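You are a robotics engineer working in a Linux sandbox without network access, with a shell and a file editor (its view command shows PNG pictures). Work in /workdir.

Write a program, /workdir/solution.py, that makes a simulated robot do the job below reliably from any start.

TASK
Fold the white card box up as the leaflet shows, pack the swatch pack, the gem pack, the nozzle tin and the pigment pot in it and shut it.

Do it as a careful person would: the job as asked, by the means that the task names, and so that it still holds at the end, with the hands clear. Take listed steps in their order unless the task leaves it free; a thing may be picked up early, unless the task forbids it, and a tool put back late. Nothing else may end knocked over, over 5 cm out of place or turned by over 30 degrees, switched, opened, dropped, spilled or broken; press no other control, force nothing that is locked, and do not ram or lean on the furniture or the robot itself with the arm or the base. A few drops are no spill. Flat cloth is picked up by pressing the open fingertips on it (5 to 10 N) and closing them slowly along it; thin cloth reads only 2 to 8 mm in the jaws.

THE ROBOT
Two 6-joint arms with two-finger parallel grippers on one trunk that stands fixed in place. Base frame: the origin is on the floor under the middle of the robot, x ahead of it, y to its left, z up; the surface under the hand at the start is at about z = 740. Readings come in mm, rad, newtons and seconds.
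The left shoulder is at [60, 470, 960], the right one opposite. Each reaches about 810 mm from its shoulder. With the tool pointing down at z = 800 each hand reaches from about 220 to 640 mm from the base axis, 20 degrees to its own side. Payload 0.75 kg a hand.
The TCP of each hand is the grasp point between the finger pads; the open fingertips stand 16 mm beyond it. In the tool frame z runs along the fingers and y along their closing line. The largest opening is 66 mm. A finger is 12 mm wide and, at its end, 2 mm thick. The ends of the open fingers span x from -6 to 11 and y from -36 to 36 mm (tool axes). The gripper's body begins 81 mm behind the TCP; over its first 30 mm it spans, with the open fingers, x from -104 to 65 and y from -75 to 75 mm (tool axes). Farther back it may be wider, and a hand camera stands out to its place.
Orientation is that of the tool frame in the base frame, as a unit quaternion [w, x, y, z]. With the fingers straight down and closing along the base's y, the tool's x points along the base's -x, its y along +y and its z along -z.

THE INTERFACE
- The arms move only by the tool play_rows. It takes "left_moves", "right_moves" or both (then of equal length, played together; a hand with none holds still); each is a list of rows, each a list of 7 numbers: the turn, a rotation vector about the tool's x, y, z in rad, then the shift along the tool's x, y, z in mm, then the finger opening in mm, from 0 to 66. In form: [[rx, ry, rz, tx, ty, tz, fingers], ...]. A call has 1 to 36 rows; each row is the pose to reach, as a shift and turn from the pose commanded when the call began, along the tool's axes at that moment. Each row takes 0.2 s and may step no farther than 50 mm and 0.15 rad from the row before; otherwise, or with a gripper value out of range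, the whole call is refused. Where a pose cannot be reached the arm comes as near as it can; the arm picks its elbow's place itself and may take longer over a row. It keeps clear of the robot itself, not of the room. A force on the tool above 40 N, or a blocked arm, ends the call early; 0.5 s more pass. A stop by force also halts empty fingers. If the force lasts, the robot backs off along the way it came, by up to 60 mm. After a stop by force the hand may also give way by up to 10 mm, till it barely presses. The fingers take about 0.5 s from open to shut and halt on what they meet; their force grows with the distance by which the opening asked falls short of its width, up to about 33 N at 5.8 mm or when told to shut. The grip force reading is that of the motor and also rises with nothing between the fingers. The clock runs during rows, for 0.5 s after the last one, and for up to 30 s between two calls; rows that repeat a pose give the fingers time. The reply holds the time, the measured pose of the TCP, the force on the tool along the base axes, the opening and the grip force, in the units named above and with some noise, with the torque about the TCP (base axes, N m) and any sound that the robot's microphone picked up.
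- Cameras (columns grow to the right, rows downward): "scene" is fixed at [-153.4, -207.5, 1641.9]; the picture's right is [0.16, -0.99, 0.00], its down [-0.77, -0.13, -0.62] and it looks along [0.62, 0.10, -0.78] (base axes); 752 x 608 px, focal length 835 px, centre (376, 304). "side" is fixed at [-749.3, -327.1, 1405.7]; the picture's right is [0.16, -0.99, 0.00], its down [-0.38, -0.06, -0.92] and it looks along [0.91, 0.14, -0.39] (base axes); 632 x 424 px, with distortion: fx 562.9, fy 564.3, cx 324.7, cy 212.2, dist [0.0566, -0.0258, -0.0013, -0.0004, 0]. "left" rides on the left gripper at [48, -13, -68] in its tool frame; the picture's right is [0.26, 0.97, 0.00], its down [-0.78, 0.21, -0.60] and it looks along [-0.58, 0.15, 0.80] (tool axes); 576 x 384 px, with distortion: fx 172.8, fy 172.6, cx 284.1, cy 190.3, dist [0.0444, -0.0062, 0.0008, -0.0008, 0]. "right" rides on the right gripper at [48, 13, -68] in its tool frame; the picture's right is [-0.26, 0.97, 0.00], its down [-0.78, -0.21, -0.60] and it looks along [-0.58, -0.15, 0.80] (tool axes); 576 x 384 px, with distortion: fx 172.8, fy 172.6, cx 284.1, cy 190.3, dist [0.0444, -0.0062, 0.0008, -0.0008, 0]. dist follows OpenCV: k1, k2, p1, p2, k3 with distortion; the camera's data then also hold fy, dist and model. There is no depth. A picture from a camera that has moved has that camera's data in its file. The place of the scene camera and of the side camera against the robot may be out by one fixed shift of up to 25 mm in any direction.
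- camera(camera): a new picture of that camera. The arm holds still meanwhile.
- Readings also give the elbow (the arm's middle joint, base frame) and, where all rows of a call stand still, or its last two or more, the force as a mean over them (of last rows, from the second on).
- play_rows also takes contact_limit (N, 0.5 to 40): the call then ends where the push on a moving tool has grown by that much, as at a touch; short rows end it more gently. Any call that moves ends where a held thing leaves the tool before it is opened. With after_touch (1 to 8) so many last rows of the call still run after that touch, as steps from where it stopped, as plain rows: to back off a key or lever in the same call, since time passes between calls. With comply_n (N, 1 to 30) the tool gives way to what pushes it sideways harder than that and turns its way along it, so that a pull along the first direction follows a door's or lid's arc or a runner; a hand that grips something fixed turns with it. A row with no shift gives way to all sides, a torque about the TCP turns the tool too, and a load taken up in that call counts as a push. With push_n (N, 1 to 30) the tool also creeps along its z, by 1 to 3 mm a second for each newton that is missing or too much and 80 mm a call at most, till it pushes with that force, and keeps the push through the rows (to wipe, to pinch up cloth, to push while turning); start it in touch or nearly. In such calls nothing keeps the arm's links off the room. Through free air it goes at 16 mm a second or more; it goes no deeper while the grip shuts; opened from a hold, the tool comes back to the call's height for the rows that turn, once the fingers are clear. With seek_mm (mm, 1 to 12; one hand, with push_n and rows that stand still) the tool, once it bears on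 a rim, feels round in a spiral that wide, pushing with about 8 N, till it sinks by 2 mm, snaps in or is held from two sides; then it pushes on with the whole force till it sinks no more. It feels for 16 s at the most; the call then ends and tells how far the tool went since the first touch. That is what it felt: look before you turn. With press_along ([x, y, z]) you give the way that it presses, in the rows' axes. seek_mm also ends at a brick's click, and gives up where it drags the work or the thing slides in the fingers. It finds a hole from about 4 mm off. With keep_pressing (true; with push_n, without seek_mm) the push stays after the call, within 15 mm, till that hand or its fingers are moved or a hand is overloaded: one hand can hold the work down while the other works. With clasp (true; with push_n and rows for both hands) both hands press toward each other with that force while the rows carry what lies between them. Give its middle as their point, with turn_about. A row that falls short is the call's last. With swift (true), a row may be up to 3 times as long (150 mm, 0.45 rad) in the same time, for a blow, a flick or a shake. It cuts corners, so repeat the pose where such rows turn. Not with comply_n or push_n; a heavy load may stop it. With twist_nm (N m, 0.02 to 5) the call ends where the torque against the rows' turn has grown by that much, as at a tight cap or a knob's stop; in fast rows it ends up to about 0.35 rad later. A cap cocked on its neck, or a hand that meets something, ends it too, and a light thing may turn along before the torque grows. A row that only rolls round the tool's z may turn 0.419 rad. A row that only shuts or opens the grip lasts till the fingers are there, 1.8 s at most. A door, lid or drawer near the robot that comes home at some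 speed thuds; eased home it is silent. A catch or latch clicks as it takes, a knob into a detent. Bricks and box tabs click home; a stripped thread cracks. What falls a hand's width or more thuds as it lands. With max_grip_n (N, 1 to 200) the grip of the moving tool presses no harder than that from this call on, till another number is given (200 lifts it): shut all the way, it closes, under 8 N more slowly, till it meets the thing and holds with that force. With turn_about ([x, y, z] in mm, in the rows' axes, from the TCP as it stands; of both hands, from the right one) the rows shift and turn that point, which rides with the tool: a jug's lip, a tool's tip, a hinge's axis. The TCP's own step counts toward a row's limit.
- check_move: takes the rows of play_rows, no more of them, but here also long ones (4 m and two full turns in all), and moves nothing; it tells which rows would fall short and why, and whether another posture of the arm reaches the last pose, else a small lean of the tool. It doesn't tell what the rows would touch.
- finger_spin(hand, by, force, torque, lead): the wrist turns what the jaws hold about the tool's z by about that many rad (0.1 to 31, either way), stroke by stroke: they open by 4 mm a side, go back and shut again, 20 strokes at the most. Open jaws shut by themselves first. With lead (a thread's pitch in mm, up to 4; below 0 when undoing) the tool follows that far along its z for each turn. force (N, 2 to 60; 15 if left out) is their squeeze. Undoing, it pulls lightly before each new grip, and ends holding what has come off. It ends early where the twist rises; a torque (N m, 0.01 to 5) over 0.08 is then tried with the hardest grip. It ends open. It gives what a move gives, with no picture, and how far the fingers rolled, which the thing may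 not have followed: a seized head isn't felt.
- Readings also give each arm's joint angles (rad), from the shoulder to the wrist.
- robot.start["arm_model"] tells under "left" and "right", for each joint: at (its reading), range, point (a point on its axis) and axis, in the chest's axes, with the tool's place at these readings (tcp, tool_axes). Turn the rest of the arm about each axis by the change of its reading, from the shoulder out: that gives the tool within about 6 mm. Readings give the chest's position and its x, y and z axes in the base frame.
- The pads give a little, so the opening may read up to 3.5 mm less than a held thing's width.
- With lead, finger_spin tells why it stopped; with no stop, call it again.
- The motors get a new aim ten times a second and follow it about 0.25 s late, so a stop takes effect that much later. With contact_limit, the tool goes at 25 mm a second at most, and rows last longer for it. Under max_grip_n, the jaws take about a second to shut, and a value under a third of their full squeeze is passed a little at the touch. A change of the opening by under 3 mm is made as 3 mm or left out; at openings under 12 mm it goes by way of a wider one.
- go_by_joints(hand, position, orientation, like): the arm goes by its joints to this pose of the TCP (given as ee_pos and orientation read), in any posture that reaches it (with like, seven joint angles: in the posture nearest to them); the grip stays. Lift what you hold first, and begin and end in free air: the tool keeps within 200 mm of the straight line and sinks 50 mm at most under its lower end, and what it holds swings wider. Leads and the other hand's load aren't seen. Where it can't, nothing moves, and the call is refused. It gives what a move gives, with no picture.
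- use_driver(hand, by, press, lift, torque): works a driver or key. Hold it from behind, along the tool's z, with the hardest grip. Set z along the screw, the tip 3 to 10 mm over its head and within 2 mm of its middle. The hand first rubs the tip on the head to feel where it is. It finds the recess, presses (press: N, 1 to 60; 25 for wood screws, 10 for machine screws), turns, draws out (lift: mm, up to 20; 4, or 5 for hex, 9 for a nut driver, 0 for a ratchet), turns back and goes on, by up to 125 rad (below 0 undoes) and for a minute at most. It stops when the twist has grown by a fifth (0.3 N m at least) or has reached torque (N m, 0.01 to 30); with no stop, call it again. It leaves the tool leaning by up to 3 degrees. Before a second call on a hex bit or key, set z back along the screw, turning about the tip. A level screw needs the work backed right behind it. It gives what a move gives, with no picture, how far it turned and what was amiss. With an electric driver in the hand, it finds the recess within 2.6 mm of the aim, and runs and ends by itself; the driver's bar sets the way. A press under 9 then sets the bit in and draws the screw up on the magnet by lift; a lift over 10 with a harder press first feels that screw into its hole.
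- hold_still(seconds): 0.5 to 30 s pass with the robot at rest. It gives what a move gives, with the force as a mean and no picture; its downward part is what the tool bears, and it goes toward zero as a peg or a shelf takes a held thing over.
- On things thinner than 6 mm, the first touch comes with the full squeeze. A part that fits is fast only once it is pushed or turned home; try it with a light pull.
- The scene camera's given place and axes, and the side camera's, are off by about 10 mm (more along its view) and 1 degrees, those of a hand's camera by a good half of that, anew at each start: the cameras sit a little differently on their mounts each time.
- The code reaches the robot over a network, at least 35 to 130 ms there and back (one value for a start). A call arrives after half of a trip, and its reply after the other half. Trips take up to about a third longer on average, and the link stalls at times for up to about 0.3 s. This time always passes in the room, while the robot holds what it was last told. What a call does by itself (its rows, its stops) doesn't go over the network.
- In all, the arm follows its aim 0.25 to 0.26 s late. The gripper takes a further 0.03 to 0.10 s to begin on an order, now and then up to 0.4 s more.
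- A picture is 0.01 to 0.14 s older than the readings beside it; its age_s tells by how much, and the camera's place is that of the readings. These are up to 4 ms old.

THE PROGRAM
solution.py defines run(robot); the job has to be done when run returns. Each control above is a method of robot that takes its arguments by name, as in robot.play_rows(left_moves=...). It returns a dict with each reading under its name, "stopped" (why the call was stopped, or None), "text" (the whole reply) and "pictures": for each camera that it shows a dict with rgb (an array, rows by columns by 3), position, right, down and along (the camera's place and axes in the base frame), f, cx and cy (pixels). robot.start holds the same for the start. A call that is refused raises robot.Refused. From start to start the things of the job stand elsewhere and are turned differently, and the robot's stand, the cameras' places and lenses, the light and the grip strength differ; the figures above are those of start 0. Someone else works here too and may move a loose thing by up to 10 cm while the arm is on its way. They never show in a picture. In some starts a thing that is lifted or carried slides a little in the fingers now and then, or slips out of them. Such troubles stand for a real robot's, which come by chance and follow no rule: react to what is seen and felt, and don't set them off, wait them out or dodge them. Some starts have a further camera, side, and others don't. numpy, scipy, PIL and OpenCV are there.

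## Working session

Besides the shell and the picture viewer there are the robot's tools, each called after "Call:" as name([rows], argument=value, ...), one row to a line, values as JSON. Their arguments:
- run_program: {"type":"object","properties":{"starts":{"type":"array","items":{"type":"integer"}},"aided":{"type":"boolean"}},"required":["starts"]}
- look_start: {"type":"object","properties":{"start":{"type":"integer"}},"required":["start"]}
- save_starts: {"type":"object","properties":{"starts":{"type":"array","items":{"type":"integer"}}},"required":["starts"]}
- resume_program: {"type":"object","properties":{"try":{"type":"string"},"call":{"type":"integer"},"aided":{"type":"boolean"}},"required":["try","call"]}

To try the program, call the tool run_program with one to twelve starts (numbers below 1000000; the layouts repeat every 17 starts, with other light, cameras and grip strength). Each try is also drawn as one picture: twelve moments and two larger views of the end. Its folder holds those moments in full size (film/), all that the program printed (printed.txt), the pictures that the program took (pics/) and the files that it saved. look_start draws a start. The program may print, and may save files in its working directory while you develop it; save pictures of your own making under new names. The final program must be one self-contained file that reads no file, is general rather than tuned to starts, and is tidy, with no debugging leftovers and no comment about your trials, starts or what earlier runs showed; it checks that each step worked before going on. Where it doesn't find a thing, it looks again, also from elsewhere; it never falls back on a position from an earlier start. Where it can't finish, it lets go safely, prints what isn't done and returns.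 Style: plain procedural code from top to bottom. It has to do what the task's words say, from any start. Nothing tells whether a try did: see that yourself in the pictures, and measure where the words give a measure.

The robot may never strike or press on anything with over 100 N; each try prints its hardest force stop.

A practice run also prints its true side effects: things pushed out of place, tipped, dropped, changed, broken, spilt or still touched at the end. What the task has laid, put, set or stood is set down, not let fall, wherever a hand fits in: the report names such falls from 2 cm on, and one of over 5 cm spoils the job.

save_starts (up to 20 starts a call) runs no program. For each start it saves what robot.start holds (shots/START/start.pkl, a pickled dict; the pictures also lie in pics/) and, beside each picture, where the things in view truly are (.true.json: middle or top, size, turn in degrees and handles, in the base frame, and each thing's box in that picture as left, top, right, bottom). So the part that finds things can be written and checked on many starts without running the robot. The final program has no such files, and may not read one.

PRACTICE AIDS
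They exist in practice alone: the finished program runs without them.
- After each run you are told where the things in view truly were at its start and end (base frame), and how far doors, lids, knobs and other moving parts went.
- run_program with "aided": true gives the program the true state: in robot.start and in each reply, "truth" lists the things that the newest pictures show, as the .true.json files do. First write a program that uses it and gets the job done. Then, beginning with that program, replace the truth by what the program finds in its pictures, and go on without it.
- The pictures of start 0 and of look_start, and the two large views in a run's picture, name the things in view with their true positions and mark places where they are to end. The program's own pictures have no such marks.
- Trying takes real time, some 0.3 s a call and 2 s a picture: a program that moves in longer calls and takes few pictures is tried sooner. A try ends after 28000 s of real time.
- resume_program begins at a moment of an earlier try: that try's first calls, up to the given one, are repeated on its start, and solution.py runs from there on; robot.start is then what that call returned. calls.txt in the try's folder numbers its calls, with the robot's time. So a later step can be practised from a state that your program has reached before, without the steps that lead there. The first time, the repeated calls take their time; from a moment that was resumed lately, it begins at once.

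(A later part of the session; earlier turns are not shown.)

```bash
cd /workdir && cat src/ctl.py src/box.py
```

```text
# ---------------------------------------------------------------- moving the arms

SAG = np.array([0, 3.5, 1.4, 17.0, 25.0, 0]) * 1e-3
BAND = np.array([3.5, 2.0, 4.0, 3.0, 3.5, 3.5]) * 1e-3
BAND_LOAD = np.array([0, 2.4, 1.3, 0, 0, 0]) * 1e-3
RUN_UP = np.array([8, 24, 12, 10, 10, 10]) * 1e-3
GIVE = np.array([4.0, 4.5, 2.5, 15.0, 10.0, 0]) * 1e-6
S = SimpleNamespace()


class Trouble(Exception):
    """A step that did not work."""


def begin(robot):
    """Set up what is known: the arms' state, and nothing yet of the room."""
    S.robot, S.reading, S.clicks, S.arm = robot, robot.start, 0, {}
    for h in SIDE:
        q = read_q(robot.start, h)
        S.arm[h] = SimpleNamespace(q=q, aim=q, cmd=read_pose(robot.start, h), way=np.zeros(6), bias=np.zeros(6), off=np.zeros(6),
                                   push=np.zeros(3), grip=66.0, mount=MOUNT[h], adrift=True)
    S.B, S.ang, S.fast, S.trusted = shift(740 * UP), dict(FLAT), set(), False
    S.items, S.packed, S.held = {}, set(), None
    S.leaflet, S.walls, S.slack = np.zeros((0, 3)), np.zeros((0, 4)), 0.0


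def note(r):
    S.reading = r
    S.clicks += str(r.get('heard')).count('click')
    for h, a in S.arm.items():
        a.q = read_q(r, h)
    return r


def wait(seconds):
    note(S.robot.hold_still(seconds=seconds))


def where(h):
    """The true pose of a tool."""
    return fk(h, S.arm[h].q + S.arm[h].off)


def aimed(h):
    """The true pose that a tool was last sent to."""
    return fk(h, S.arm[h].aim + S.arm[h].off)


def joints_for(h, T, near=None):
    a = S.arm[h]
    q = ik(h, T, (a.aim if near is None else near) + a.off)
    if q is None or (q - a.off < Q_LO).any() or (q - a.off > Q_HI).any():
        raise Trouble('the %s hand cannot reach %s' % (h, np.round(T[:3, 3])))
    return q - a.off


def order(h, q, way):
    """The joint command that brings the soft, sticky arm to q when it comes from the given way."""
    g, push = gravity(h, q), jac(h, q)[:3].T @ S.arm[h].push
    return q - SAG * g + (BAND + BAND_LOAD * np.abs(g - push / 1000)) * way - S.arm[h].bias + GIVE * push


def anchor(h, q):
    """Go to q by joints, which makes the commanded pose known exactly."""
    a = S.arm[h]
    T = fk(h, order(h, q, np.zeros(6)))
    x, y, z, w = Rot.from_matrix(T[:3, :3]).as_quat()
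    note(S.robot.go_by_joints(hand=h, position=T[:3, 3].tolist(), orientation=[w, x, y, z], like=np.insert(q, 2, 0).tolist()))
    a.cmd, a.aim, a.way, a.adrift = T, q, np.zeros(6), False


def play(paths, grips=None, ramp=1, **options):
    """Play joint paths {hand: [q, ...]} together, with openings {hand: mm or [mm, ...]}."""
    plans = {}
    for h, path in paths.items():
        a = S.arm[h]
        grip = (grips or {}).get(h, a.grip)
        grip = list(grip) if np.ndim(grip) else [grip] * len(path)
        qs, plan = [a.aim] + list(path), []
        for i in range(1, len(qs)):
            ahead = qs[min(i + 1, len(qs) - 1)]
            a.way = np.clip(a.way + (qs[i] + ahead - 2 * qs[i - 1]) / 0.002, -1, 1)
            plan.append((fk(h, np.clip(order(h, qs[i], a.way), Q_LO, Q_HI)), float(grip[i - 1])))
        plans[h], a.aim, a.grip = plan, qs[-1], grip[-1]
    count = max(len(p) for p in plans.values())
    steps = [{h: p[min(i, len(p) - 1)] for h, p in plans.items()} for i in range(count)]
    while steps:
        steps = short_rows(steps, ramp)
        part, steps, ramp = steps[:36], steps[36:], 1
        rows = {h + '_moves': [dlog(inv(S.arm[h].cmd) @ s[h][0]).tolist() + [s[h][1]] for s in part] for h in part[0]}
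        r = note(S.robot.play_rows(**rows, **options))
        fault = r['stopped'] or next((k + ' ' + r[k] for k in r if 'out of reach' in k), None)
        for h in part[0]:
            S.arm[h].cmd = part[-1][h][0]
        if r['stopped']:
            kept = {h: (a.cmd, a.grip) for h, a in S.arm.items()}
            for h, a in S.arm.items():
                a.cmd, a.adrift = fk(h, a.q), True
            if 'held thing' in fault and not S.held:
                steps = [{**kept, **s} for s in part[int(re.search(r'row (\d+)', fault + ' row 36')[1]) - 1:] + steps] or [kept]
                continue
        if fault:
            for h in part[0]:
                S.arm[h].aim, S.arm[h].push, S.arm[h].adrift = S.arm[h].q, np.zeros(3), True
            raise Trouble(fault)


def short_rows(steps, ramp):
    """Cut steps {hand: (pose, opening)} into rows that the robot takes, the first into `ramp` at least."""
    rows, last = [], {h: a.cmd for h, a in S.arm.items()}
    for step in steps:
        moves = {h: dlog(inv(last[h]) @ T) for h, (T, _) in step.items()}
        n = int(max(max(np.linalg.norm(d[:3]) / 0.14, np.linalg.norm(d[3:]) / 47) for d in moves.values())) + (1 if rows else ramp)
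        rows += [{h: (last[h] @ dpose(d * (k + 1) / n), step[h][1]) for h, d in moves.items()} for k in range(n)]
        last = {h: T for h, (T, _) in step.items()}
    return rows


def move(h, poses, step=20.0, widths=None, **options):
    """Take the fingertips straight from pose to pose, `step` mm a row, with an opening for each pose."""
    poses = [poses] if np.ndim(poses) == 2 else poses
    path, grips, q, A, before = [], [], S.arm[h].aim, aimed(h), S.arm[h].grip
    for T, width in zip(poses, np.broadcast_to(before if widths is None else widths, len(poses))):
        a, b, w = apply(A, TIP), apply(T, TIP), turn_of(A[:3, :3].T @ T[:3, :3])
        n = int(max(np.linalg.norm(b - a) / step, np.linalg.norm(w) / min(0.12, step / 60))) + 1
        for f in np.arange(1, n + 1) / n:
            R = A[:3, :3] @ turn(w * f)
            q = joints_for(h, pose(R, a + (b - a) * f - R @ TIP), q)
            path.append(q)
            grips.append(before + (width - before) * f)
        A, before = T, width
    play({h: path}, {h: grips}, **options)


def set_grip(h, width, force=200):
    play({h: [S.arm[h].aim]}, {h: width}, max_grip_n=force)


def lean(h, force):
    """Make a hand that is in touch push with about this force (base frame, N), without sliding."""
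    S.arm[h].push = np.asarray(force, float)
    play({h: [S.arm[h].aim]})


def settle(h, tol=1.5, tries=3):
    """In free air: back off a little and come again, allowing for the miss, till the fingertips are where they were sent."""
    a = S.arm[h]
    for _ in range(tries):
        miss = apply(where(h), TIP) - apply(aimed(h), TIP)
        if np.hypot(miss[0], miss[1]) < tol and abs(miss[2]) < 3:
            return
        a.bias = a.bias + a.q - a.aim
        play({h: [a.aim - RUN_UP * np.where(a.way < 0, -1, 1)] * 2 + [a.aim] * 2})


def swing(goals, grips=None):
    """Move by joints to {hand: q}, or through {hand: [q, ...]}."""
    paths = {}
    for h, stops in goals.items():
        S.arm[h].bias = np.zeros(6)
        stops, paths[h] = [S.arm[h].aim] + list(np.atleast_2d(stops)), []
        for p, q in zip(stops, stops[1:]):
            v = jac(h, (p + q) / 2) @ (q - p)
            n = int(max(np.linalg.norm(v[:3]) / 36, np.linalg.norm(v[3:]) / 0.125, np.abs(q - p).max() / 0.15)) + 1
            paths[h] += [p + (q - p) * (i + 1) / n for i in range(n)]
    play(paths, grips)

# ---------------------------------------------------------------- the box

CARD = 3.0


def make_panels():
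    """Each panel: its parent, its crease's frame in the flat blank (x outward, z up) and its outline about that crease."""
    def whole(half):
        return half + [(u, -v) for u, v in half[::-1]]
    flat = [('base', None, 0, 0, 0, whole([(-76.6, 86.5), (76.6, 86.5)])),
            ('front wall', 'base', 76.6, 0, 0, whole([(76.6, 86.5), (129.5, 86.5)])),
            ('wall top', 'front wall', 129.5, 0, 0, whole([(129.5, 84), (136.3, 84)])),
            ('inner wall', 'wall top', 136.3, 0, 0, whole([(136.3, 83.8), (186.9, 81.1), (187.1, 63.3), (190.1, 61.3), (190.1, 31.2), (187.1, 29.6)])),
            ('back wall', 'base', -76.6, 0, 180, whole([(-76.6, 86.5), (-129.8, 86.5)])),
            ('lid', 'back wall', -129.8, 0, 180, whole([(-129.8, 82.5), (-272.5, 82.5)])),
            ('lid flap', 'lid', -272.5, 0, 180, whole([(-272.5, 77.6), (-317.8, 65.9)]))]
    ear = [(73.2, 89.5), (132.5, 89.5), (132.5, 128.1), (112.6, 138.1), (73.2, 138.1)]
    wing = [(-135.5, 82), (-137.5, 91.8), (-145.2, 102.9), (-161.1, 115.1), (-184.9, 127.6), (-248.4, 127.7), (-266.4, 82)]
    for side, s in (('right', 1), ('left', -1)):
        flat += [(side + ' side', 'base', 0, 86.5 * s, 90 * s, [(u, v * s) for u, v in [(-73.2, 86.5), (73.2, 86.5), (73.2, 140), (-73.2, 140)]]),
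                 (side + ' front ear', side + ' side', 73.2, 113.5 * s, 0, [(u, v * s) for u, v in ear]),
                 (side + ' back ear', side + ' side', -73.2, 113.5 * s, 180, [(-u, v * s) for u, v in ear]),
                 (side + ' lid wing', 'lid', -216, 82 * s, 90 * s, [(u, v * s) for u, v in wing])]
    panels = {}
    for name, parent, u, v, heading, outline in flat:
        F = pose(rz(np.radians(heading)), [u, v, CARD / 2])
        rim = apply(inv(F), [(a, b, CARD / 2) for a, b in outline])
        if (rim[:, 0] * np.roll(rim[:, 1], -1) - rim[:, 1] * np.roll(rim[:, 0], -1)).sum() < 0:
            rim = rim[::-1]
        dots = [a + (b - a) * f for a, b in zip(rim, np.roll(rim, -1, 0)) for f in np.arange(0, 1, 1 / np.ceil(np.linalg.norm(b - a) / 11))]
        dots += [(r, w, 0) for r in np.arange(rim[:, 0].min() + 18, rim[:, 0].max() - 8, 18) for w in np.arange(-81, 82, 18)
                 if cv2.pointPolygonTest(rim[:, :2].astype(np.float32), (float(r), float(w)), True) > 5]
        panels[name] = SimpleNamespace(parent=parent, flat=F, rim=rim, dots=np.array(dots), length=rim[:, 0].max())
    for name, p in panels.items():
        creases = [inv(c.flat) @ p.flat for n, c in panels.items() if name in (n, c.parent) and n != 'base']
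        hull = np.pad(cv2.convexHull(p.rim[:, :2].astype(np.float32))[:, 0], ((0, 0), (0, 1)))
        ends = np.roll(hull, -1, 0)
        p.normals = np.r_[np.cross(unit(ends - hull), UP), [UP, -UP]]
        p.offsets = np.r_[(p.normals[:-2] * hull).sum(1), CARD / 2, CARD / 2]
        p.white = np.array([any(max(abs(apply(T, [a, b])[:, 0])) < 1 for T in creases) for a, b in zip(hull, ends)] + [True, True])
        edges = [(a + unit(b - a) * s + z * UP, unit(b - a)) for a, b in zip(p.rim, np.roll(p.rim, -1, 0))
                 for s in np.arange(2.5, np.linalg.norm(b - a) - 2, 4) for z in (CARD / 2, -CARD / 2)]
        p.edge, p.tangent = np.swapaxes(edges, 0, 1)
    return panels


PANELS = make_panels()


def frames(B, angles):
    """The frame of every panel for a pose of the base and the creases' angles in degrees."""
    out = {'base': B @ PANELS['base'].flat}
    for name, p in list(PANELS.items())[1:]:
        out[name] = out[p.parent] @ inv(PANELS[p.parent].flat) @ p.flat @ pitch(angles[name])
    return out


def pitch(degrees):
    """The turn that lifts a panel about its crease."""
    return pose(ry(-np.radians(degrees)), [0, 0, 0])


def crease_frame(name):
    return frames(S.B, {**S.ang, name: 0})[name]


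def box_dots(names=PANELS, changes=None):
    F = frames(S.B, {**S.ang, **(changes or {})})
    return np.concatenate([apply(F[n], PANELS[n].dots) for n in names])


def raised_dots(changes=None, without=()):
    """Points on the parts of the box that stand off the table."""
    dots = box_dots([n for n in PANELS if n not in without], changes)
    return dots[dots[:, 2] > S.B[2, 3] + 7]


def family(names):
    """The panels named and all that hang on them."""
    out = []
    for n, p in PANELS.items():
        out += [n] * (n in names or p.parent in out)
    return out


def shows_white(eye, X, F):
    """Whether the rays from an eye through the points X first meet a face of the card, not a cut edge or the table."""
    near, white = np.full(len(X), np.inf), np.zeros(len(X), bool)
    for name, p in PANELS.items():
        N = p.normals @ F[name][:3, :3].T
        slope = (X - eye) @ N.T + 1e-9
        t = (p.offsets - N @ (eye - F[name][:3, 3])) / slope
        enter = np.where(slope < 0, t, 0)
        hit = enter.max(1) < np.minimum(near, np.where(slope > 0, t, np.inf).min(1))
        near[hit], white[hit] = enter[hit].max(1), p.white[enter[hit].argmax(1)]
    return white
```

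```bash
cd /workdir && cat src/fold.py
```

```text
# ---------------------------------------------------------------- folding

TILTS = (-40, -30, -20, -10, 0, 10, 20, 30, 40)
FRONT = ('front wall', 'wall top', 'inner wall')
SIDES = ('right side', 'left side')
WINGS = ('right lid wing', 'left lid wing')
EARS = ('right front ear', 'left front ear', 'right back ear', 'left back ear')
PIN = 23
ROLL = [(85, 130, 25, 30), (85, 70, 25, 30), (30, 80, 32, 60), (-5, 81, 36, 60), (-24, 75, 36, 48), (-28, 64, 24, 42), (-29, 54, 14, 40),
        (-30, 42, 8, 38), (-26, 30, 4, 32), (-18, 20, 0, 23), (-11, 14, 0, 14)]


def pinned(F, way, pin, roll, width):
    """The tool pose with the inner fingertip on the card, `pin` mm inside of a crease, and the hand rolled inward."""
    tilt, flip, w = way
    return F @ on_tip(stance(tilt, -roll, flip), [-pin, w, CARD / 2 - 1], -flip * width / 2)


def plan_pin(name, rows, tilts):
    """A posture for rows of (pin, roll, opening) at a crease."""
    F, rim, options = crease_frame(name), PANELS[name].rim, []
    span = rim[rim[:, 0] > PANELS[name].length - 4, 1].max()
    for way in product(tilts, (1, -1), span * np.linspace(-0.8, 0.8, 7)):
        poses = [shift(UP) @ pinned(F, way, *row) for row in rows]
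        widths = [row[2] for row in rows[:1] + rows]
        options += [option(h, [shift(70 * UP) @ poses[0]] + poses, widths, abs(way[0]) / 40 + abs(way[2]) / span / 4, way=way) for h in SIDE]
    return best(options, np.concatenate([raised_dots(without=family([name])), room_dots()]), 'fold the ' + name)


def pin_down(name, rows, tilts):
    """Press the inner fingertip down by a crease; gives the hand and its pose for any (pin, roll, opening)."""
    o = fitted(lambda: plan_pin(name, rows, tilts))
    F = crease_frame(name)
    park(OTHER[o.hand])
    press(o, PIN)
    return o.hand, lambda *row: pinned(F, o.way, *row)


def nip_up(name, passes, top=46):
    """Raise a panel with one hand: one fingertip pins the crease, the other finger nips the edge, and the hand rolls."""
    length = PANELS[name].length
    wide = min(length + 12, 66)
    h, at = pin_down(name, [(6, -3, wide), (3, top / 2, length), (3, top, length - 12)], (-12, -6, 0, 6, 12))
    for again in range(passes):
        move(h, at(3, 0 if again else -3, length * np.cos(np.radians(S.ang[name]))), 4, 0, max_grip_n=11)
        move(h, aimed(h))
        width = S.reading[h + '_grip_width']
        move(h, [at(3, top * k / 3, max(width - 2, 10)) for k in (1, 2, 3)], 5)
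        wait(2)
        S.ang[name] = 0.55 * (S.ang[name] + top)
        S.arm[h].push = -12 * UP
        move(h, [at(3, top * 2 / 3, (width + wide) / 2), at(3, top / 3, wide), at(3, 0, wide)], 7, [(width + wide) / 2, wide, wide])
        S.arm[h].push = -PIN * UP
    lift_off(h)


def lay_over(name, top):
    """Pin the card well inside of a raised panel and close the jaws, which lays the panel over toward the angle `top`."""
    length = PANELS[name].length
    pin = min(60 - length * np.cos(np.radians(S.ang[name])), length + 5)
    roll = np.interp(top, [90, 130], [6, 26 + 9 * (pin < 40)])
    r = np.radians(roll)
    a = min(np.radians(top), np.pi / 2 + r + np.arcsin(min(pin * np.cos(r) / length, 1)))
    end = (1.5 + pin * np.sin(a) - 1.5 * np.cos(a)) / np.sin(a - r)
    rows = [(pin, 0, 66), (pin, roll / 2, max(59, end)), (pin, roll, max(47, end)), (pin, roll, (max(47, end) + end) / 2), (pin, roll, end)]
    h, at = pin_down(name, rows, TILTS)
    move(h, [at(*row) for row in rows[1:]], 3, [row[2] - 1.5 for row in rows[1:]], max_grip_n=200 if top > 100 else 7)
    wait(3)
    lean(h, -8 * UP)
    move(h, [at(*row) for row in rows[-2::-1]], 5, [row[2] for row in rows[-2::-1]])
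    S.ang[name] = max(0.58 * np.degrees(a), S.ang[name])
    lift_off(h)


def stand_up(name, least, top):
    """Work a panel till it stays at the angle `least` or more, laying it over a little farther each time."""
    tops = iter(range(top, 360, 5))

    def work():
        if S.ang[name] < 53:
            nip_up(name, 3 if S.ang[name] < 20 else 2 if S.ang[name] < 38 else 1)
        else:
            lay_over(name, next(tops))
    persist(lambda: S.ang[name] >= least, work, {name: (0, 125)}, 'the %s does not stay up' % name, 8)


def plan_held(names, options, shapes, what):
    """How one hand may take panels through a row of shapes while the other holds the base down."""
    swept = [raised_dots(a) for a in shapes]
    workers = ranked(options, [np.concatenate([raised_dots(a, without=names), room_dots()]) for a in shapes], swept)
    spots = BASE_SPOTS * bool(workers)
    around = np.unique(np.concatenate(swept + [room_dots()]).round(), axis=0)
    return best_pair(workers, ranked(holds(spots, (60, 26), frames(S.B, S.ang)[names[0]][:3, 3]), around), what)


def hold_for(worker, holder):
    """Put the holding hand down on the base and bring the working hand to its start."""
    park(worker.hand)
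    press(holder, 21)
    travel(worker.hand, worker.T[0], worker.width[0])
    arrive(worker, 3)
    return worker.hand, worker


def plan_ear(name):
    F = crease_frame(name)
    out, inward = F[:3, 0], unit(F[:3, 2] * [1, 1, 0])
    G = pose(np.array([-inward, np.cross(UP, -inward), UP]).T, apply(F, [0, -27 * np.sign(F[2, 1]), 0]) + 7 * UP)
    sense = np.sign(out @ G[:3, 1])
    steps = np.r_[S.ang[name], S.ang[name], np.linspace(S.ang[name], 164, 9)]
    a = np.radians(steps)
    clear = np.r_[22, 22, 3 + 5 * np.abs(np.sin(a[2:]))]
    ahead, inside = 42 * np.cos(a) + clear * np.sin(a), 42 * np.sin(a) - clear * np.cos(a)
    path = list(zip(-inside, sense * ahead, np.r_[70, np.zeros(len(steps) - 1)], np.interp(steps, [90, 160], [0, -12])))
    options = [option(h, [G @ pose(stance(-sense * tilt, slant + more, flip), p) @ shift(-TIP - [0, flip * 23, 0]) for *p, more in path],
                      46, abs(tilt - 25) / 40 + abs(slant - 5) / 30)
               for h, tilt, slant, flip in product(SIDE, (15, 20, 25, 30, 35), (0, 5, 10), (1, -1))]
    return plan_held([name, PANELS[name].parent], options, [{name: a} for a in steps], 'fold the ' + name)


def fold_ear(name):
    """Swing an ear in with the pad of one finger, low down so that the side wall stays upright."""
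    h, o = hold_for(*fitted(lambda: plan_ear(name)))
    move(h, o.T[1:], 5)
    wait(3)
    move(h, o.T[9:4:-1], 8)
    S.ang[name] = 85
    S.ang[PANELS[name].parent] = min(S.ang[PANELS[name].parent], 80)
    lift_off(h)
    lift_off(OTHER[h])


def sweeps(F, rows, places, tilts=TILTS):
    """Ways to take a fingertip along rows of (x, z, slant, opening, finger: 1 outer, -1 inner) in the frame of a crease."""
    return [option(h, [F @ on_tip(stance(tilt, slant, flip), [x, w, z], finger * flip * wide / 2) for x, z, slant, wide, finger in rows],
                   [r[3] for r in rows], abs(tilt) / 60 + abs(w) / 150) for h, tilt, flip, w in product(SIDE, tilts, (1, -1), places)]


def plan_front():
    F, now = crease_frame('front wall'), tuple(S.ang[n] for n in FRONT)
    later = [(7, 2, 16), (15, 5, 19), (26, 9, 22), (38, 12, 24), (55, 12, 24), (75, 12, 24), (90, 12, 24)]
    shapes = [dict(zip(FRONT, np.maximum(a, now))) for a in [now] * 3 + later]
    edges = [apply(inv(F) @ frames(S.B, {**S.ang, **a})['inner wall'], [50.6, 0, 0])[[0, 2]] for a in shapes]
    tips = [(edges[0][0] + 10, 70), (edges[0][0] + 10, 1.5)] + [(x - 4, max(z - 13, 1.5)) for x, z in edges[2:7]] + [(36, 72), (16, 72), (-4, 72)]
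    options = sweeps(F, [(x, z, 12 if k < 7 else 5, 66 if k < 7 else 50, 1) for k, (x, z) in enumerate(tips)], (-10, 0, 10))
    return plan_held(FRONT, options, shapes, 'raise the front wall')


def raise_front():
    """Get a finger under the creased inner wall and push the front upright with it."""
    if S.ang['inner wall'] < 10:
        return nip_up('inner wall', 1, 36)
    h, o = hold_for(*fitted(plan_front))
    move(h, o.T[1:], 4, o.width[1:])
    wait(3)
    move(h, [o.T[7], shift(35 * S.B[:3, 0]) @ o.T[7]], 10, 66)
    S.ang.update(zip(FRONT, (45, 1, 19)))
    lift_off(h, 50)
    lift_off(OTHER[h])


def plan_lock():
    """One hand's roll and pinch of the front, the other's hold on the base meanwhile, and its press on the wall's top."""
    F = crease_frame('front wall')
    around = np.concatenate([raised_dots(without=FRONT + EARS[:2]), room_dots()])
    rolls = ranked(sweeps(F, [r + (-1,) for r in ROLL], (-35, -20, 20, 35), (-30, -20, -10, 10, 20, 30)), around)
    presses = []
    for w, way, tilt, roll in product((-62, -48, 48, 62), range(0, 360, 20), (10, 20, 30, 40), (0, 90, 180, 270)):
        R = rz(np.radians(way)) @ stance(tilt, 0, 1) @ rz(np.radians(roll))
        if abs(R[0, 0]) > 0.75 and (roll % 180 or R[0, 0] * R[2, 0] > 0):
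            T = S.B @ on_tip(R, [70.5, w, 58.5])
            presses += [option(h, [shift(40 * UP) @ T, T], 0, tilt / 60) for h in SIDE]
    ends = [option(o.hand, o.T[-1:], 10, score=o.score, whole=o) for o in rolls]
    end, push = best_pair(ends, ranked(presses, room_dots()), 'lock the front wall', 3)
    holders = ranked(holds(BASE_SPOTS, (60, 26), F[:3, 3]), np.concatenate([raised_dots(dict(zip(FRONT, (85, 15, 80)))), room_dots()]))
    return end.whole, best_pair([end.whole], holders, 'roll the front wall')[1], push


def lock_front():
    """Roll the inner wall down over the ears, pinch it to the front wall and press on the wall's top till the tabs click."""
    roll, holder, push = fitted(plan_lock)
    h, g = roll.hand, push.hand
    park(h)
    press(holder, 21)
    travel(h, roll.T[0], 30)
    move(h, roll.T[1], 15)
    settle(h)
    S.clicks = 0
    move(h, roll.T[2:5], 4, roll.width[2:5])
    S.arm[h].push = -6 * UP
    move(h, roll.T[5:], 4, roll.width[5:])
    set_grip(h, 0)
    wait(3)
    lean(h, -17 * UP)
    lean(h, -7 * UP)
    S.ang.update(zip(FRONT, (90, 58, 121)))
    lift_off(g)
    travel(g, push.T[0], 0)
    arrive(push)
    move(g, shift(-UP) @ push.T[1], 2.5)
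    for force, pinch in ((24, 10), (29, 6)):
        if S.clicks < 2:
            lean(g, -force * UP)
            set_grip(h, 0, pinch)
            wait(2)
    lift_off(g)
    lean(h, 0 * UP)
    set_grip(h, 30)
    lift_off(h)
    if S.clicks < 2:
        S.ang.update(zip(FRONT, (55, 33, 68)))
        raise Trouble('the tabs did not click')
    S.ang.update({**dict(zip(FRONT, (89.5, 86, 93))), **dict.fromkeys(SIDES + EARS[:2], 89.0)})
    S.fast = set(FRONT + SIDES + EARS[:2])


def lid_shape(total):
    back = min(0.62 * total, 90)
    return {'back wall': back, 'lid': total - back}


def plan_raise():
    totals, options = [0, 0, 12, 25, 40, 55, 67, 78], []
    shapes = [lid_shape(t) for t in totals]
    for h, (wing, s), along, flip in product(SIDE, zip(WINGS, (1, -1)), (-15, 0), (1, -1)):
        spots = [apply(frames(S.B, {**S.ang, **a})[wing], [24, s * along, 0]) for a in shapes]
        turns = [S.B[:3, :3] @ ry(np.radians(max(0.3 * t, t - 48))) @ rz(s * np.pi / 2) @ stance(0, -3, flip) for t in totals]
        poses = [pose(R, p - R @ TIP) for R, p in zip(turns, spots)]
        options.append(option(h, [shift(60 * UP) @ poses[0]] + poses[1:], [30, 30] + [3] * 6))
    return plan_held(('base',) + WINGS, options, shapes, 'raise the lid')


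def raise_lid():
    """Take the lid by a wing and lift it, so that it stays well off the table."""
    h, o = hold_for(*fitted(lambda: (plan_shut(22), plan_raise()))[1])
    move(h, o.T[1], 3)
    set_grip(h, 0)
    move(h, o.T[2:], 8)
    wait(3)
    move(h, o.T[[6, 5, 4]], 10)
    set_grip(h, 30)
    move(h, o.T[4] @ shift(-60 * UP), 12)
    S.ang.update({'back wall': 22, 'lid': 0.1})
    lift_off(OTHER[h])


def astride(slope, bend, on_lid, on_flap):
    """Place, tilt and opening that put one fingertip on the lid and the other on its flap (box frame), so far from their corner."""
    F = frames(np.eye(4), {**S.ang, 'back wall': 90, 'lid': 90 - slope, 'lid flap': bend})
    a, b = apply(F['lid'], [PANELS['lid'].length - on_lid, 0, -1.5]), apply(F['lid flap'], [on_flap, 0, -1.5])
    tilt, width = max(np.arctan2(a[2] - b[2], b[0] - a[0]), 0.22), np.linalg.norm(b - a)
    return b - width / 2 * ry(tilt)[:, 0], np.degrees(tilt), width


def plan_shut(now):
    """One hand's push on the lid from the angle `now`, the other's hold on the front wall meanwhile, and its tuck of the flap."""
    path = [(now, 170, 34), (now, 170, 34), (now, 125, 34), (55, 120, 6), (75, 110, 0), (95, 75, 0), (115, 55, 0), (130, 55, 0), (143, 55, 0)]
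    shapes = [lid_shape(t) if t > now else {'back wall': now - S.ang['lid']} for t, _, _ in path]
    spots = [apply(frames(S.B, {**S.ang, **a})['lid'], [r, 0, -1.5 - gap]) for a, (_, r, gap) in zip(shapes, path)]
    spots = [spots[0] + 100 * UP] + spots[1:] + list(apply(S.B, [(-70, 0, 95), (-98, 0, 68), (-92, 0, 43), (-81.6, 0, 43)]))
    shapes += shapes[-1:] * 4
    options, holders, tucks = [], [], []
    for h, tilt, flip in product(SIDE, (45, 55), (1, -1)):
        turns = [S.B[:3, :3] @ ry(-np.radians(tilt if k < 5 else 55)) @ rz(np.pi / 2) @ stance(0, 0, flip) for k in range(len(spots))]
        options.append(option(h, [pose(R, p - R @ TIP) for R, p in zip(turns, spots)], [0] * 10 + [25, 50, 50]))
    pushers = ranked(options, [np.concatenate([raised_dots(a, without=('lid', 'lid flap', 'back wall')), room_dots()]) for a in shapes],
                     [raised_dots(a) for a in shapes])
    for h, way, flip in product(SIDE, (-20, 0, 20), (1, -1)):
        T = S.B @ on_tip(rz(np.radians(way)) @ stance(0, 40, flip), [74, 0, 56.5])
        holders.append(option(h, [shift(50 * UP) @ T, T], 0, abs(way) / 40))
    push, hold = best_pair(pushers, ranked(holders, room_dots()), 'shut the lid')
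    rest = S.ang['lid flap']
    rows = [astride(*r) for r in ((44, rest, 18, 36), (32, rest, 18, 36), (31, 90, 18, 36), (28, 108, 18, 35), (19, 108, 18, 34), (13.5, 106, 18, 27))]
    for slope, tilt, width in ((13, 30, 36), (12, 13, 24), (5, 13, 8), (-0.5, 13, 4)):
        rear = apply(frames(np.eye(4), {**S.ang, 'back wall': 90, 'lid': 90 - slope})['lid'], [125, 0, -1.5])
        rows.append((rear + width / 2 * ry(np.radians(tilt))[:, 0], tilt, width))
    for flip, tilt in product((1, -1), (-15, 0, 15)):
        poses = [S.B @ pose(stance(tilt, t, flip), p - stance(tilt, t, flip) @ TIP) for p, t, _ in rows]
        tucks.append(option(hold.hand, [poses[0] @ shift(-40 * UP)] + poses, [r[2] for r in rows[:1] + rows], abs(tilt) / 20))
    return push, hold, best_pair(ranked(tucks, room_dots()), [option(push.hand, push.T[8:9], 0, score=0)], 'tuck the flap')[0]


def shut_lid():
    """One hand pushes the lid over and then backs the box; the other holds the front wall, then tucks the flap in and presses the lid home."""
    push, hold, tuck = fitted(lambda: plan_shut(S.ang['back wall'] + S.ang['lid']))
    h, g, ahead = push.hand, hold.hand, S.B[:3, 0]
    park(h)
    press(hold, 23)
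    travel(h, push.T[0], 0)
    move(h, push.T[1:6], 10)
    move(h, push.T[6:9], 6)
    S.ang.update({'back wall': 55, 'lid': 30})
    S.arm[g].push = np.zeros(3)
    move(g, [shift(8 * UP) @ hold.T[1], shift(45 * ahead + 25 * UP) @ hold.T[1], shift(45 * ahead) @ tuck.T[0], tuck.T[0]], 14, [0, 0, 50, tuck.width[0]])
    settle(g)
    move(g, tuck.T[1:3], 4, tuck.width[1:3])
    move(h, push.T[9:12], 10, push.width[9:12])
    move(h, push.T[12], 3)
    for k, force in enumerate((3, 5, 5, 5, 2, 0, 0, 0), 3):
        S.arm[h].push, S.arm[g].push = force * ahead, -force * ahead
        play({h: [S.arm[h].aim]})
        move(g, tuck.T[k], 3, tuck.width[k])
    wait(4)
    S.ang.update({'back wall': 88, 'lid': 92, 'lid flap': 87})
    move(h, push.T[[11, 10]], 10)
    lift_off(g, 90)
    lift_off(h)
```

```bash
cd /workdir && cat src/task.py
```

```text
# ---------------------------------------------------------------- coming down on things

def arrive(o, hover=8.0):
    """Come down from the first pose of an option to just over its second, and correct the sag there."""
    move(o.hand, shift(hover * UP) @ o.T[1], 12)
    settle(o.hand)


def press(o, force):
    """Set the fingertips down on the box."""
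    travel(o.hand, o.T[0], o.width[0])
    check_box(o.hand)
    arrive(o)
    move(o.hand, shift(-UP) @ o.T[1], 2.5)
    lean(o.hand, -force * UP)


def lift_off(h, rise=70.0):
    S.arm[h].push = np.zeros(3)
    move(h, shift(6 * UP) @ aimed(h), 3)
    move(h, shift((rise - 6) * UP) @ aimed(h), 16)


def let_go():
    """Stop pushing, ease the jaws and lift whichever hand is low."""
    S.held = None
    for h, a in S.arm.items():
        a.push, a.bias, a.aim = np.zeros(3), np.zeros(6), a.q
        low = S.B[2, 3] + 110 - where(h)[2, 3]
        if low > 0:
            try:
                set_grip(h, min(S.reading[h + '_grip_width'] + 10, 66))
                lift_off(h, low + 10)
            except (Trouble, S.robot.Refused) as trouble:
                print('While letting go:', trouble)


# ---------------------------------------------------------------- carrying the items

SLOTS = {'swatch pack': (-25, 32), 'gem pack': (-31, -32), 'nozzle tin': (30, -32), 'pigment pot': (36, 32)}
ITEM_GRIP = 9


def is_round(name):
    return np.ptp(ITEMS[name][:, 0]) < np.ptp(ITEMS[name][:, 1]) + 1


def plan_grasps(name):
    """Ways to take an item across its width."""
    width, options = np.ptp(ITEMS[name][:, 1]), []
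    for h, yaw, tilt in product(SIDE, range(0, 360, 20 if is_round(name) else 180), (0, 10, -10, 20, -20, 30, -30, 40, -40)):
        R = rz(np.radians(yaw + 90)) @ stance(tilt, 0, 1)
        T = S.items[name] @ pose(R, 12.5 * UP - R @ [TIP[0], 0, 8])
        options += [option(h, [shift(85 * UP) @ T, T], min(width + gap, 66), abs(tilt) / 60 + 6 / gap, tilt=abs(tilt)) for gap in (26, 12)]
    return ranked(options, np.concatenate([raised_dots(), room_dots(name)]))


def plan_carry(name, goals):
    """How to take an item and set it down at one of the goals, each a pose and a cost."""
    width, at, grasps, options = np.ptp(ITEMS[name][:, 1]), S.items[name], plan_grasps(name), []
    for g in [g for kind in product(SIDE, range(0, 41, 10)) for g in [g for g in grasps if (g.hand, g.tilt) == kind][:3]]:
        for goal, cost in goals:
            T, rise = goal @ inv(at) @ g.T[1], 72 if goal[2, 3] > S.B[2, 3] + 1 else 40
            options.append(option(g.hand, [shift(rise * UP) @ T, T], width + 11, g.score + cost, grasp=g, goal=goal))
    return best(options, np.concatenate([raised_dots(), room_dots(name)]), 'carry the ' + name)


def hover_over(name, plan):
    """Hold a hand over an item and look at it, till it is seen where it was expected; gives the plan for it as it lies."""
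    for _ in range(4):
        o, before = plan(), S.items[name]
        park(OTHER[o.hand])
        travel(o.hand, o.grasp.T[0], 66)
        found = find_item(name, [take(o.hand)])
        if not found:
            seek_item(name)
            continue
        off = place_of(before)[2] - place_of(found[0])[2]
        S.items[name] = found[0] @ pose(rz(off if is_round(name) else np.pi * np.round(off / np.pi)), [0, 0, 0])
        if np.linalg.norm((S.items[name] - before)[:3, 3]) < 15:
            o = plan()
            park(OTHER[o.hand])
            travel(o.hand, o.grasp.T[0], o.grasp.width[0])
            return o
    raise Trouble('the %s does not show from close by' % name)


def plan_draw(name):
    """How to draw an item over the table, with the fingertips on its top, to where it lies nearer and freer."""
    at, options = S.items[name], []
    others = cKDTree(np.concatenate([box_dots(), room_dots(name)])[:, :2])
    for step in np.pad(COMPASS, ((0, 0), (0, 1))) * 90:
        P = np.array([apply(shift(step * f) @ at, ITEMS[name]) for f in np.linspace(0, 1, 7)])
        room = np.minimum(others.query(P[..., :2])[0], on_table(P)).min(1)
        if room.min() > min(room[0], 10) - 2:
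            for o in holds([apply(inv(S.B) @ at, ITEMS[name][:, 2].max() * UP)], [0]):
                cost = o.cost + np.linalg.norm(at[:3, 3] + step - shoulder(o.hand)) / 40 + 3 * np.exp(-room[-1] / 20)
                options.append(option(o.hand, [*o.T, shift(step) @ o.T[1]], 0, cost, grasp=o, goal=shift(step) @ at))
    return best(options, np.concatenate([raised_dots(), room_dots(name)]), 'reach the ' + name)


def draw_item(name):
    o = hover_over(name, lambda: plan_draw(name))
    arrive(o)
    move(o.hand, shift(-UP) @ o.T[1], 2.5)
    lean(o.hand, -4 * UP)
    move(o.hand, shift(-UP) @ o.T[2], 6)
    S.items[name] = o.goal
    lift_off(o.hand)


def carry_item(name, goals):
    """Pick an item up and set it down at one of the goals; one that the jaws cannot get at is first drawn out."""
    if not plan_grasps(name):
        draw_item(name)
    o = hover_over(name, lambda: plan_carry(name, goals()))
    h, grasp, width = o.hand, o.grasp, np.ptp(ITEMS[name][:, 1])
    arrive(grasp, 24)
    move(h, grasp.T[1], 5)
    set_grip(h, 0, ITEM_GRIP)
    if not width - 8 < S.reading[h + '_grip_width'] < width + 4:
        raise Trouble('the %s is not in the jaws' % name)
    S.held, S.in_hand = name, inv(where(h)) @ S.items[name]
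    S.in_hand[1, 3] = 0
    over, down = shift(o.goal[:3, 3] - apply(o.T[1], S.in_hand[:3, 3])) @ o.T
    try:
        lift_off(h, over[2, 3] - down[2, 3])
        travel(h, over)
        if o.goal[2, 3] > S.B[2, 3] + 1:
            check_box(h)
        arrive(option(h, [over, down], 0), 26)
        if S.reading[h + '_grip_width'] < width - 8:
            raise Trouble('the %s has slipped' % name)
        move(h, shift(-2 * UP) @ down, 4)
    except Trouble:
        if S.reading[h + '_grip_width'] > width - 8:
            put_back(h, grasp)
        raise
    S.held, S.items[name] = None, o.goal
    set_grip(h, o.width[0])
    lift_off(h, over[2, 3] - down[2, 3])


def put_back(h, grasp):
    lift_off(h, max(grasp.T[0][2, 3] - aimed(h)[2, 3], 10))
    travel(h, grasp.T[0])
    move(h, grasp.T[1], 6)


def free_places(name, keep_off, nearer=0.0):
    """Poses on the bare table for an item, clear of the points given and of all other things."""
    spots = GRID[::3, ::3].reshape(-1, 3) * [1, 1, 0] + S.B[2, 3] * UP
    room = [cKDTree(P[:, :2]).query(spots[:, :2])[0] - spare for P, spare in ((keep_off, 25), (room_dots(name), 0), (S.leaflet, 30))]
    room = np.min(room + [on_table(spots) + 15, spots[:, 0] - PLATFORM_X - 30], 0) - ITEMS[name][:, 0].max() - 22
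    goals = []
    for h in SIDE:
        far = np.linalg.norm((spots - shoulder(h))[:, :2], axis=1)
        cost = np.maximum(far - 520 + nearer, 0) / 70 + np.linalg.norm(spots - S.items[name][:3, 3], axis=1) / 500 + np.exp(-room / 20)
        for k in [k for k in np.argsort(cost) if room[k] > 0 and 300 < far[k] < 720][:25]:
            home = np.arctan2(*(spots[k] - shoulder(h))[1::-1])
            goals += [(box_pose([*spots[k, :2], home + a, spots[k, 2]]), cost[k]) for a in np.radians(np.arange(0, 360, 45 if is_round(name) else 90))]
    return goals


def clear_way(places, margin, later=()):
    """Set aside the items that lie where the box is to stand or to pass, if may be also clear of where it is to go later."""
    soon, ever = [np.concatenate([apply(box_pose(x) @ inv(S.B), box_dots()) for x in row]) for row in (places, [*places, *later])]
    tree = cKDTree(soon[:, :2])
    for name in [n for n in ITEMS if n not in S.packed]:
        def goals():
            return free_places(name, ever) + [(T, cost + 2) for T, cost in free_places(name, soon) * bool(later)]
        persist(lambda: tree.query(apply(S.items[name], ITEMS[name])[:, :2])[0].min() > margin,
                lambda: carry_item(name, goals), None, 'the %s lies in the way' % name)


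def in_box(name):
    """Whether an item lies on the floor of the box, clear of where the wings and the flap come down."""
    P = apply(inv(S.B) @ S.items[name], ITEMS[name])
    return bool(-72 < P[:, 0].min() and P[:, 0].max() < 62 and np.abs(P[:, 1]).max() < 78)


def pack(name):
    """Put an item into its place in the box, by way of a handier place where one grip will not do."""
    def slot():
        return [(S.B @ pose(rz(np.radians(a)), [*SLOTS[name], CARD]), 0.0) for a in range(0, 360, 20 if is_round(name) else 180)]
    if not plan_grasps(name):
        return draw_item(name)
    try:
        plan_carry(name, slot())
    except Trouble:
        return carry_item(name, lambda: free_places(name, box_dots(), 100))
    carry_item(name, slot)
    pics = look()
    found = find_item(name, pics) or find_item(name, look(least=2))
    if found:
        S.items[name] = found[0]
    if in_box(name):
        S.packed.add(name)


# ---------------------------------------------------------------- sliding the box

HANDY = np.array([402.0, 5.0, np.radians(92)])
BASE_SPOTS = [(u, v, CARD) for u in (-35, -10, 15, 35) for v in (-44, -22, 0, 22, 44)]


def toward(goal):
    step = np.r_[goal[:3], S.B[2, 3]] - place_of(S.B)
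    step[2] = (step[2] + np.pi) % (2 * np.pi) - np.pi
    return step


def standing_room(places):
    """For poses of the box, how far it keeps from the leaflet and the walls, and how far its base lies within the table."""
    own, T = apply(inv(S.B), box_dots()[::2]), np.array([box_pose(x) for x in places])
    P = carry(T, own)
    walls = -(P @ S.walls[:, :3].T + S.walls[:, 3]).max((1, 2), initial=-99)
    return np.minimum(cKDTree(S.leaflet).query(P)[0].min(1), walls), on_table(carry(T, prism(SQUARE * [55, 80], 0))).min(1)


def standing_places():
    """Poses in which the box stands free between the arms, the handiest first."""
    places = np.array([[*HANDY + [x, y, np.radians(a)], S.B[2, 3]] for x, y, a in product(range(-70, 41, 10), range(-105, 61, 15), range(-36, 37, 6))])
    clear, borne = standing_room(places)
    cost = (((places[:, :3] - HANDY) / [20, 35, 0.25]) ** 2).sum(1) + 8 * np.exp(-clear / 25) + 3 * np.exp(-borne / 12)
    return [places[k] for k in np.argsort(cost) if clear[k] > 20 and borne[k] > 0]


def plan_slide(goal):
    """The hands' paths for the next leg toward a pose, and the poses on the way: one hand shifts the box, two also turn it."""
    now, step = place_of(S.B), toward(goal)
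    inside = [(73, 0, 56.5)] if S.packed else [(35, 0, CARD), (0, 0, CARD), (20, 40, CARD), (20, -40, CARD)] + [(105, 0, CARD)] * (S.ang['front wall'] < 3)
    on_lid = [(u, v, CARD) for u in (-215, -170) for v in (-30, 0, 30)] * (S.ang['back wall'] < 6)
    shares = [(1, 1), (0.5, 0.5)] * bool(abs(step[2]) > 0.04) + [(0.6, 0), (0.3, 0)] * bool(abs(step[2]) > 0.04 and np.hypot(*step[:2]) > 30)
    for along, round_ in shares + [(1, 0)] * bool(np.hypot(*step[:2]) > 6) + [(0, 0.5)] * bool(abs(step[2]) > 0.1):
        places = [now + step * [along, along, round_, 0] * f for f in np.linspace(0, 1, 6)]
        clear, borne = standing_room(places)
        if clear.min() < min(clear[0], 14) - 3 or borne.min() < min(borne[0], 0) - 25:
            continue
        moves = [box_pose(x) @ inv(S.B) for x in places]
        dots, found = [np.concatenate([apply(D, raised_dots()), S.leaflet]) for D in moves[:1] + moves], []
        for spots in [inside] + [on_lid] * bool(round_):
            options = [option(o.hand, [o.T[0]] + [D @ o.T[1] for D in moves], 0, o.cost - abs(apply(inv(S.B), o.T[1, :3, 3])[0]) / 200 * round_)
                       for o in holds(spots, [0])]
            found.append(ranked(options, dots))
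        if all(found) and not round_:
            return found[0][:1], places
        pairs = [(a.score + b.score + 1.5 * strain(arm_gaps(h, a.T[1:], a.width[1:], b.T[1:], b.width[1:]).diagonal().min(keepdims=True) - 15), a, b)
                 for h in SIDE for a in [o for o in found[0] if o.hand == h][:12] for b in [o for o in found[-1] if o.hand != h][:12]]
        score, *pair = min(pairs, key=lambda p: p[0], default=[99])
        if score < 50:
            return pair, places
    raise Trouble('no way fits to slide the box')


def slide_leg(goal):
    """Press the fingertips on the box and slide it toward a pose."""
    hands, places = plan_slide(goal)
    clear_way(places, 30, [places[-1] + (toward(goal) - toward(places[-1])) * f for f in np.linspace(0.2, 1, 5)])
    if len(hands) == 1:
        park(OTHER[hands[0].hand])
    else:
        park(hands[1].hand)
    for o in hands:
        press(o, 8)
    start = {o.hand: where(o.hand)[:3, 3] - aimed(o.hand)[:3, 3] for o in hands}
    rows = int(max(np.linalg.norm(o.T[2, :3, 3] - o.T[1, :3, 3]) for o in hands) / 6) + 1
    play({o.hand: [joints_for(o.hand, shift(-UP) @ A @ dpose(dlog(inv(A) @ T) * (k + 1) / rows))
                   for A, T in zip(o.T[1:], o.T[2:]) for k in range(rows)] for o in hands})
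    play({h: [joints_for(h, shift((miss - where(h)[:3, 3] + aimed(h)[:3, 3]) * [1, 1, 0]) @ aimed(h))] for h, miss in start.items()}, ramp=3)
    moved = box_pose(places[-1]) @ inv(S.B)
    S.items.update({name: moved @ S.items[name] for name in S.packed})
    S.B = moved @ S.B
    for o in hands:
        lift_off(o.hand)


def slide(goal, near=7.0):
    persist(lambda: np.hypot(*toward(goal)[:2]) < near and abs(toward(goal)[2]) < 0.05, lambda: slide_leg(goal), {}, 'the box does not slide into place', 8)


def feasible(plan, place):
    """Whether a step could be planned with the box at a pose, with some room to spare."""
    kept = S.B, S.items
    S.B, S.items, S.slack = box_pose(place), {}, 5.0
    try:
        return bool(plan())
    except Trouble:
        return False
    finally:
        (S.B, S.items), S.slack = kept, 0.0


def fitted(plan):
    """Plan a step, first sliding the box to where the arms can do it if need be."""
    clear_way([place_of(S.B)], 25)
    try:
        return plan()
    except Trouble:
        places = standing_places()
    for _ in range(30):
        if places and feasible(plan, places[0]):
            slide(places[0])
            clear_way([place_of(S.B)], 45)
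            break
        places = [x for x in places if np.linalg.norm((x - places[0])[:3] / [14, 20, 0.13]) > 1]
    return plan()


def persist(done, action, ranges, failure, tries=4):
    """Repeat an action, and unless `ranges` is None a look at the box, till it is done."""
    for _ in range(tries):
        if done():
            return
        try:
            action()
            S.trusted = False
            if ranges is None:
                continue
        except (Trouble, S.robot.Refused) as trouble:
            print('Trying again:', trouble)
            let_go()
        look(ranges)
    if not done():
        raise Trouble(failure)
```

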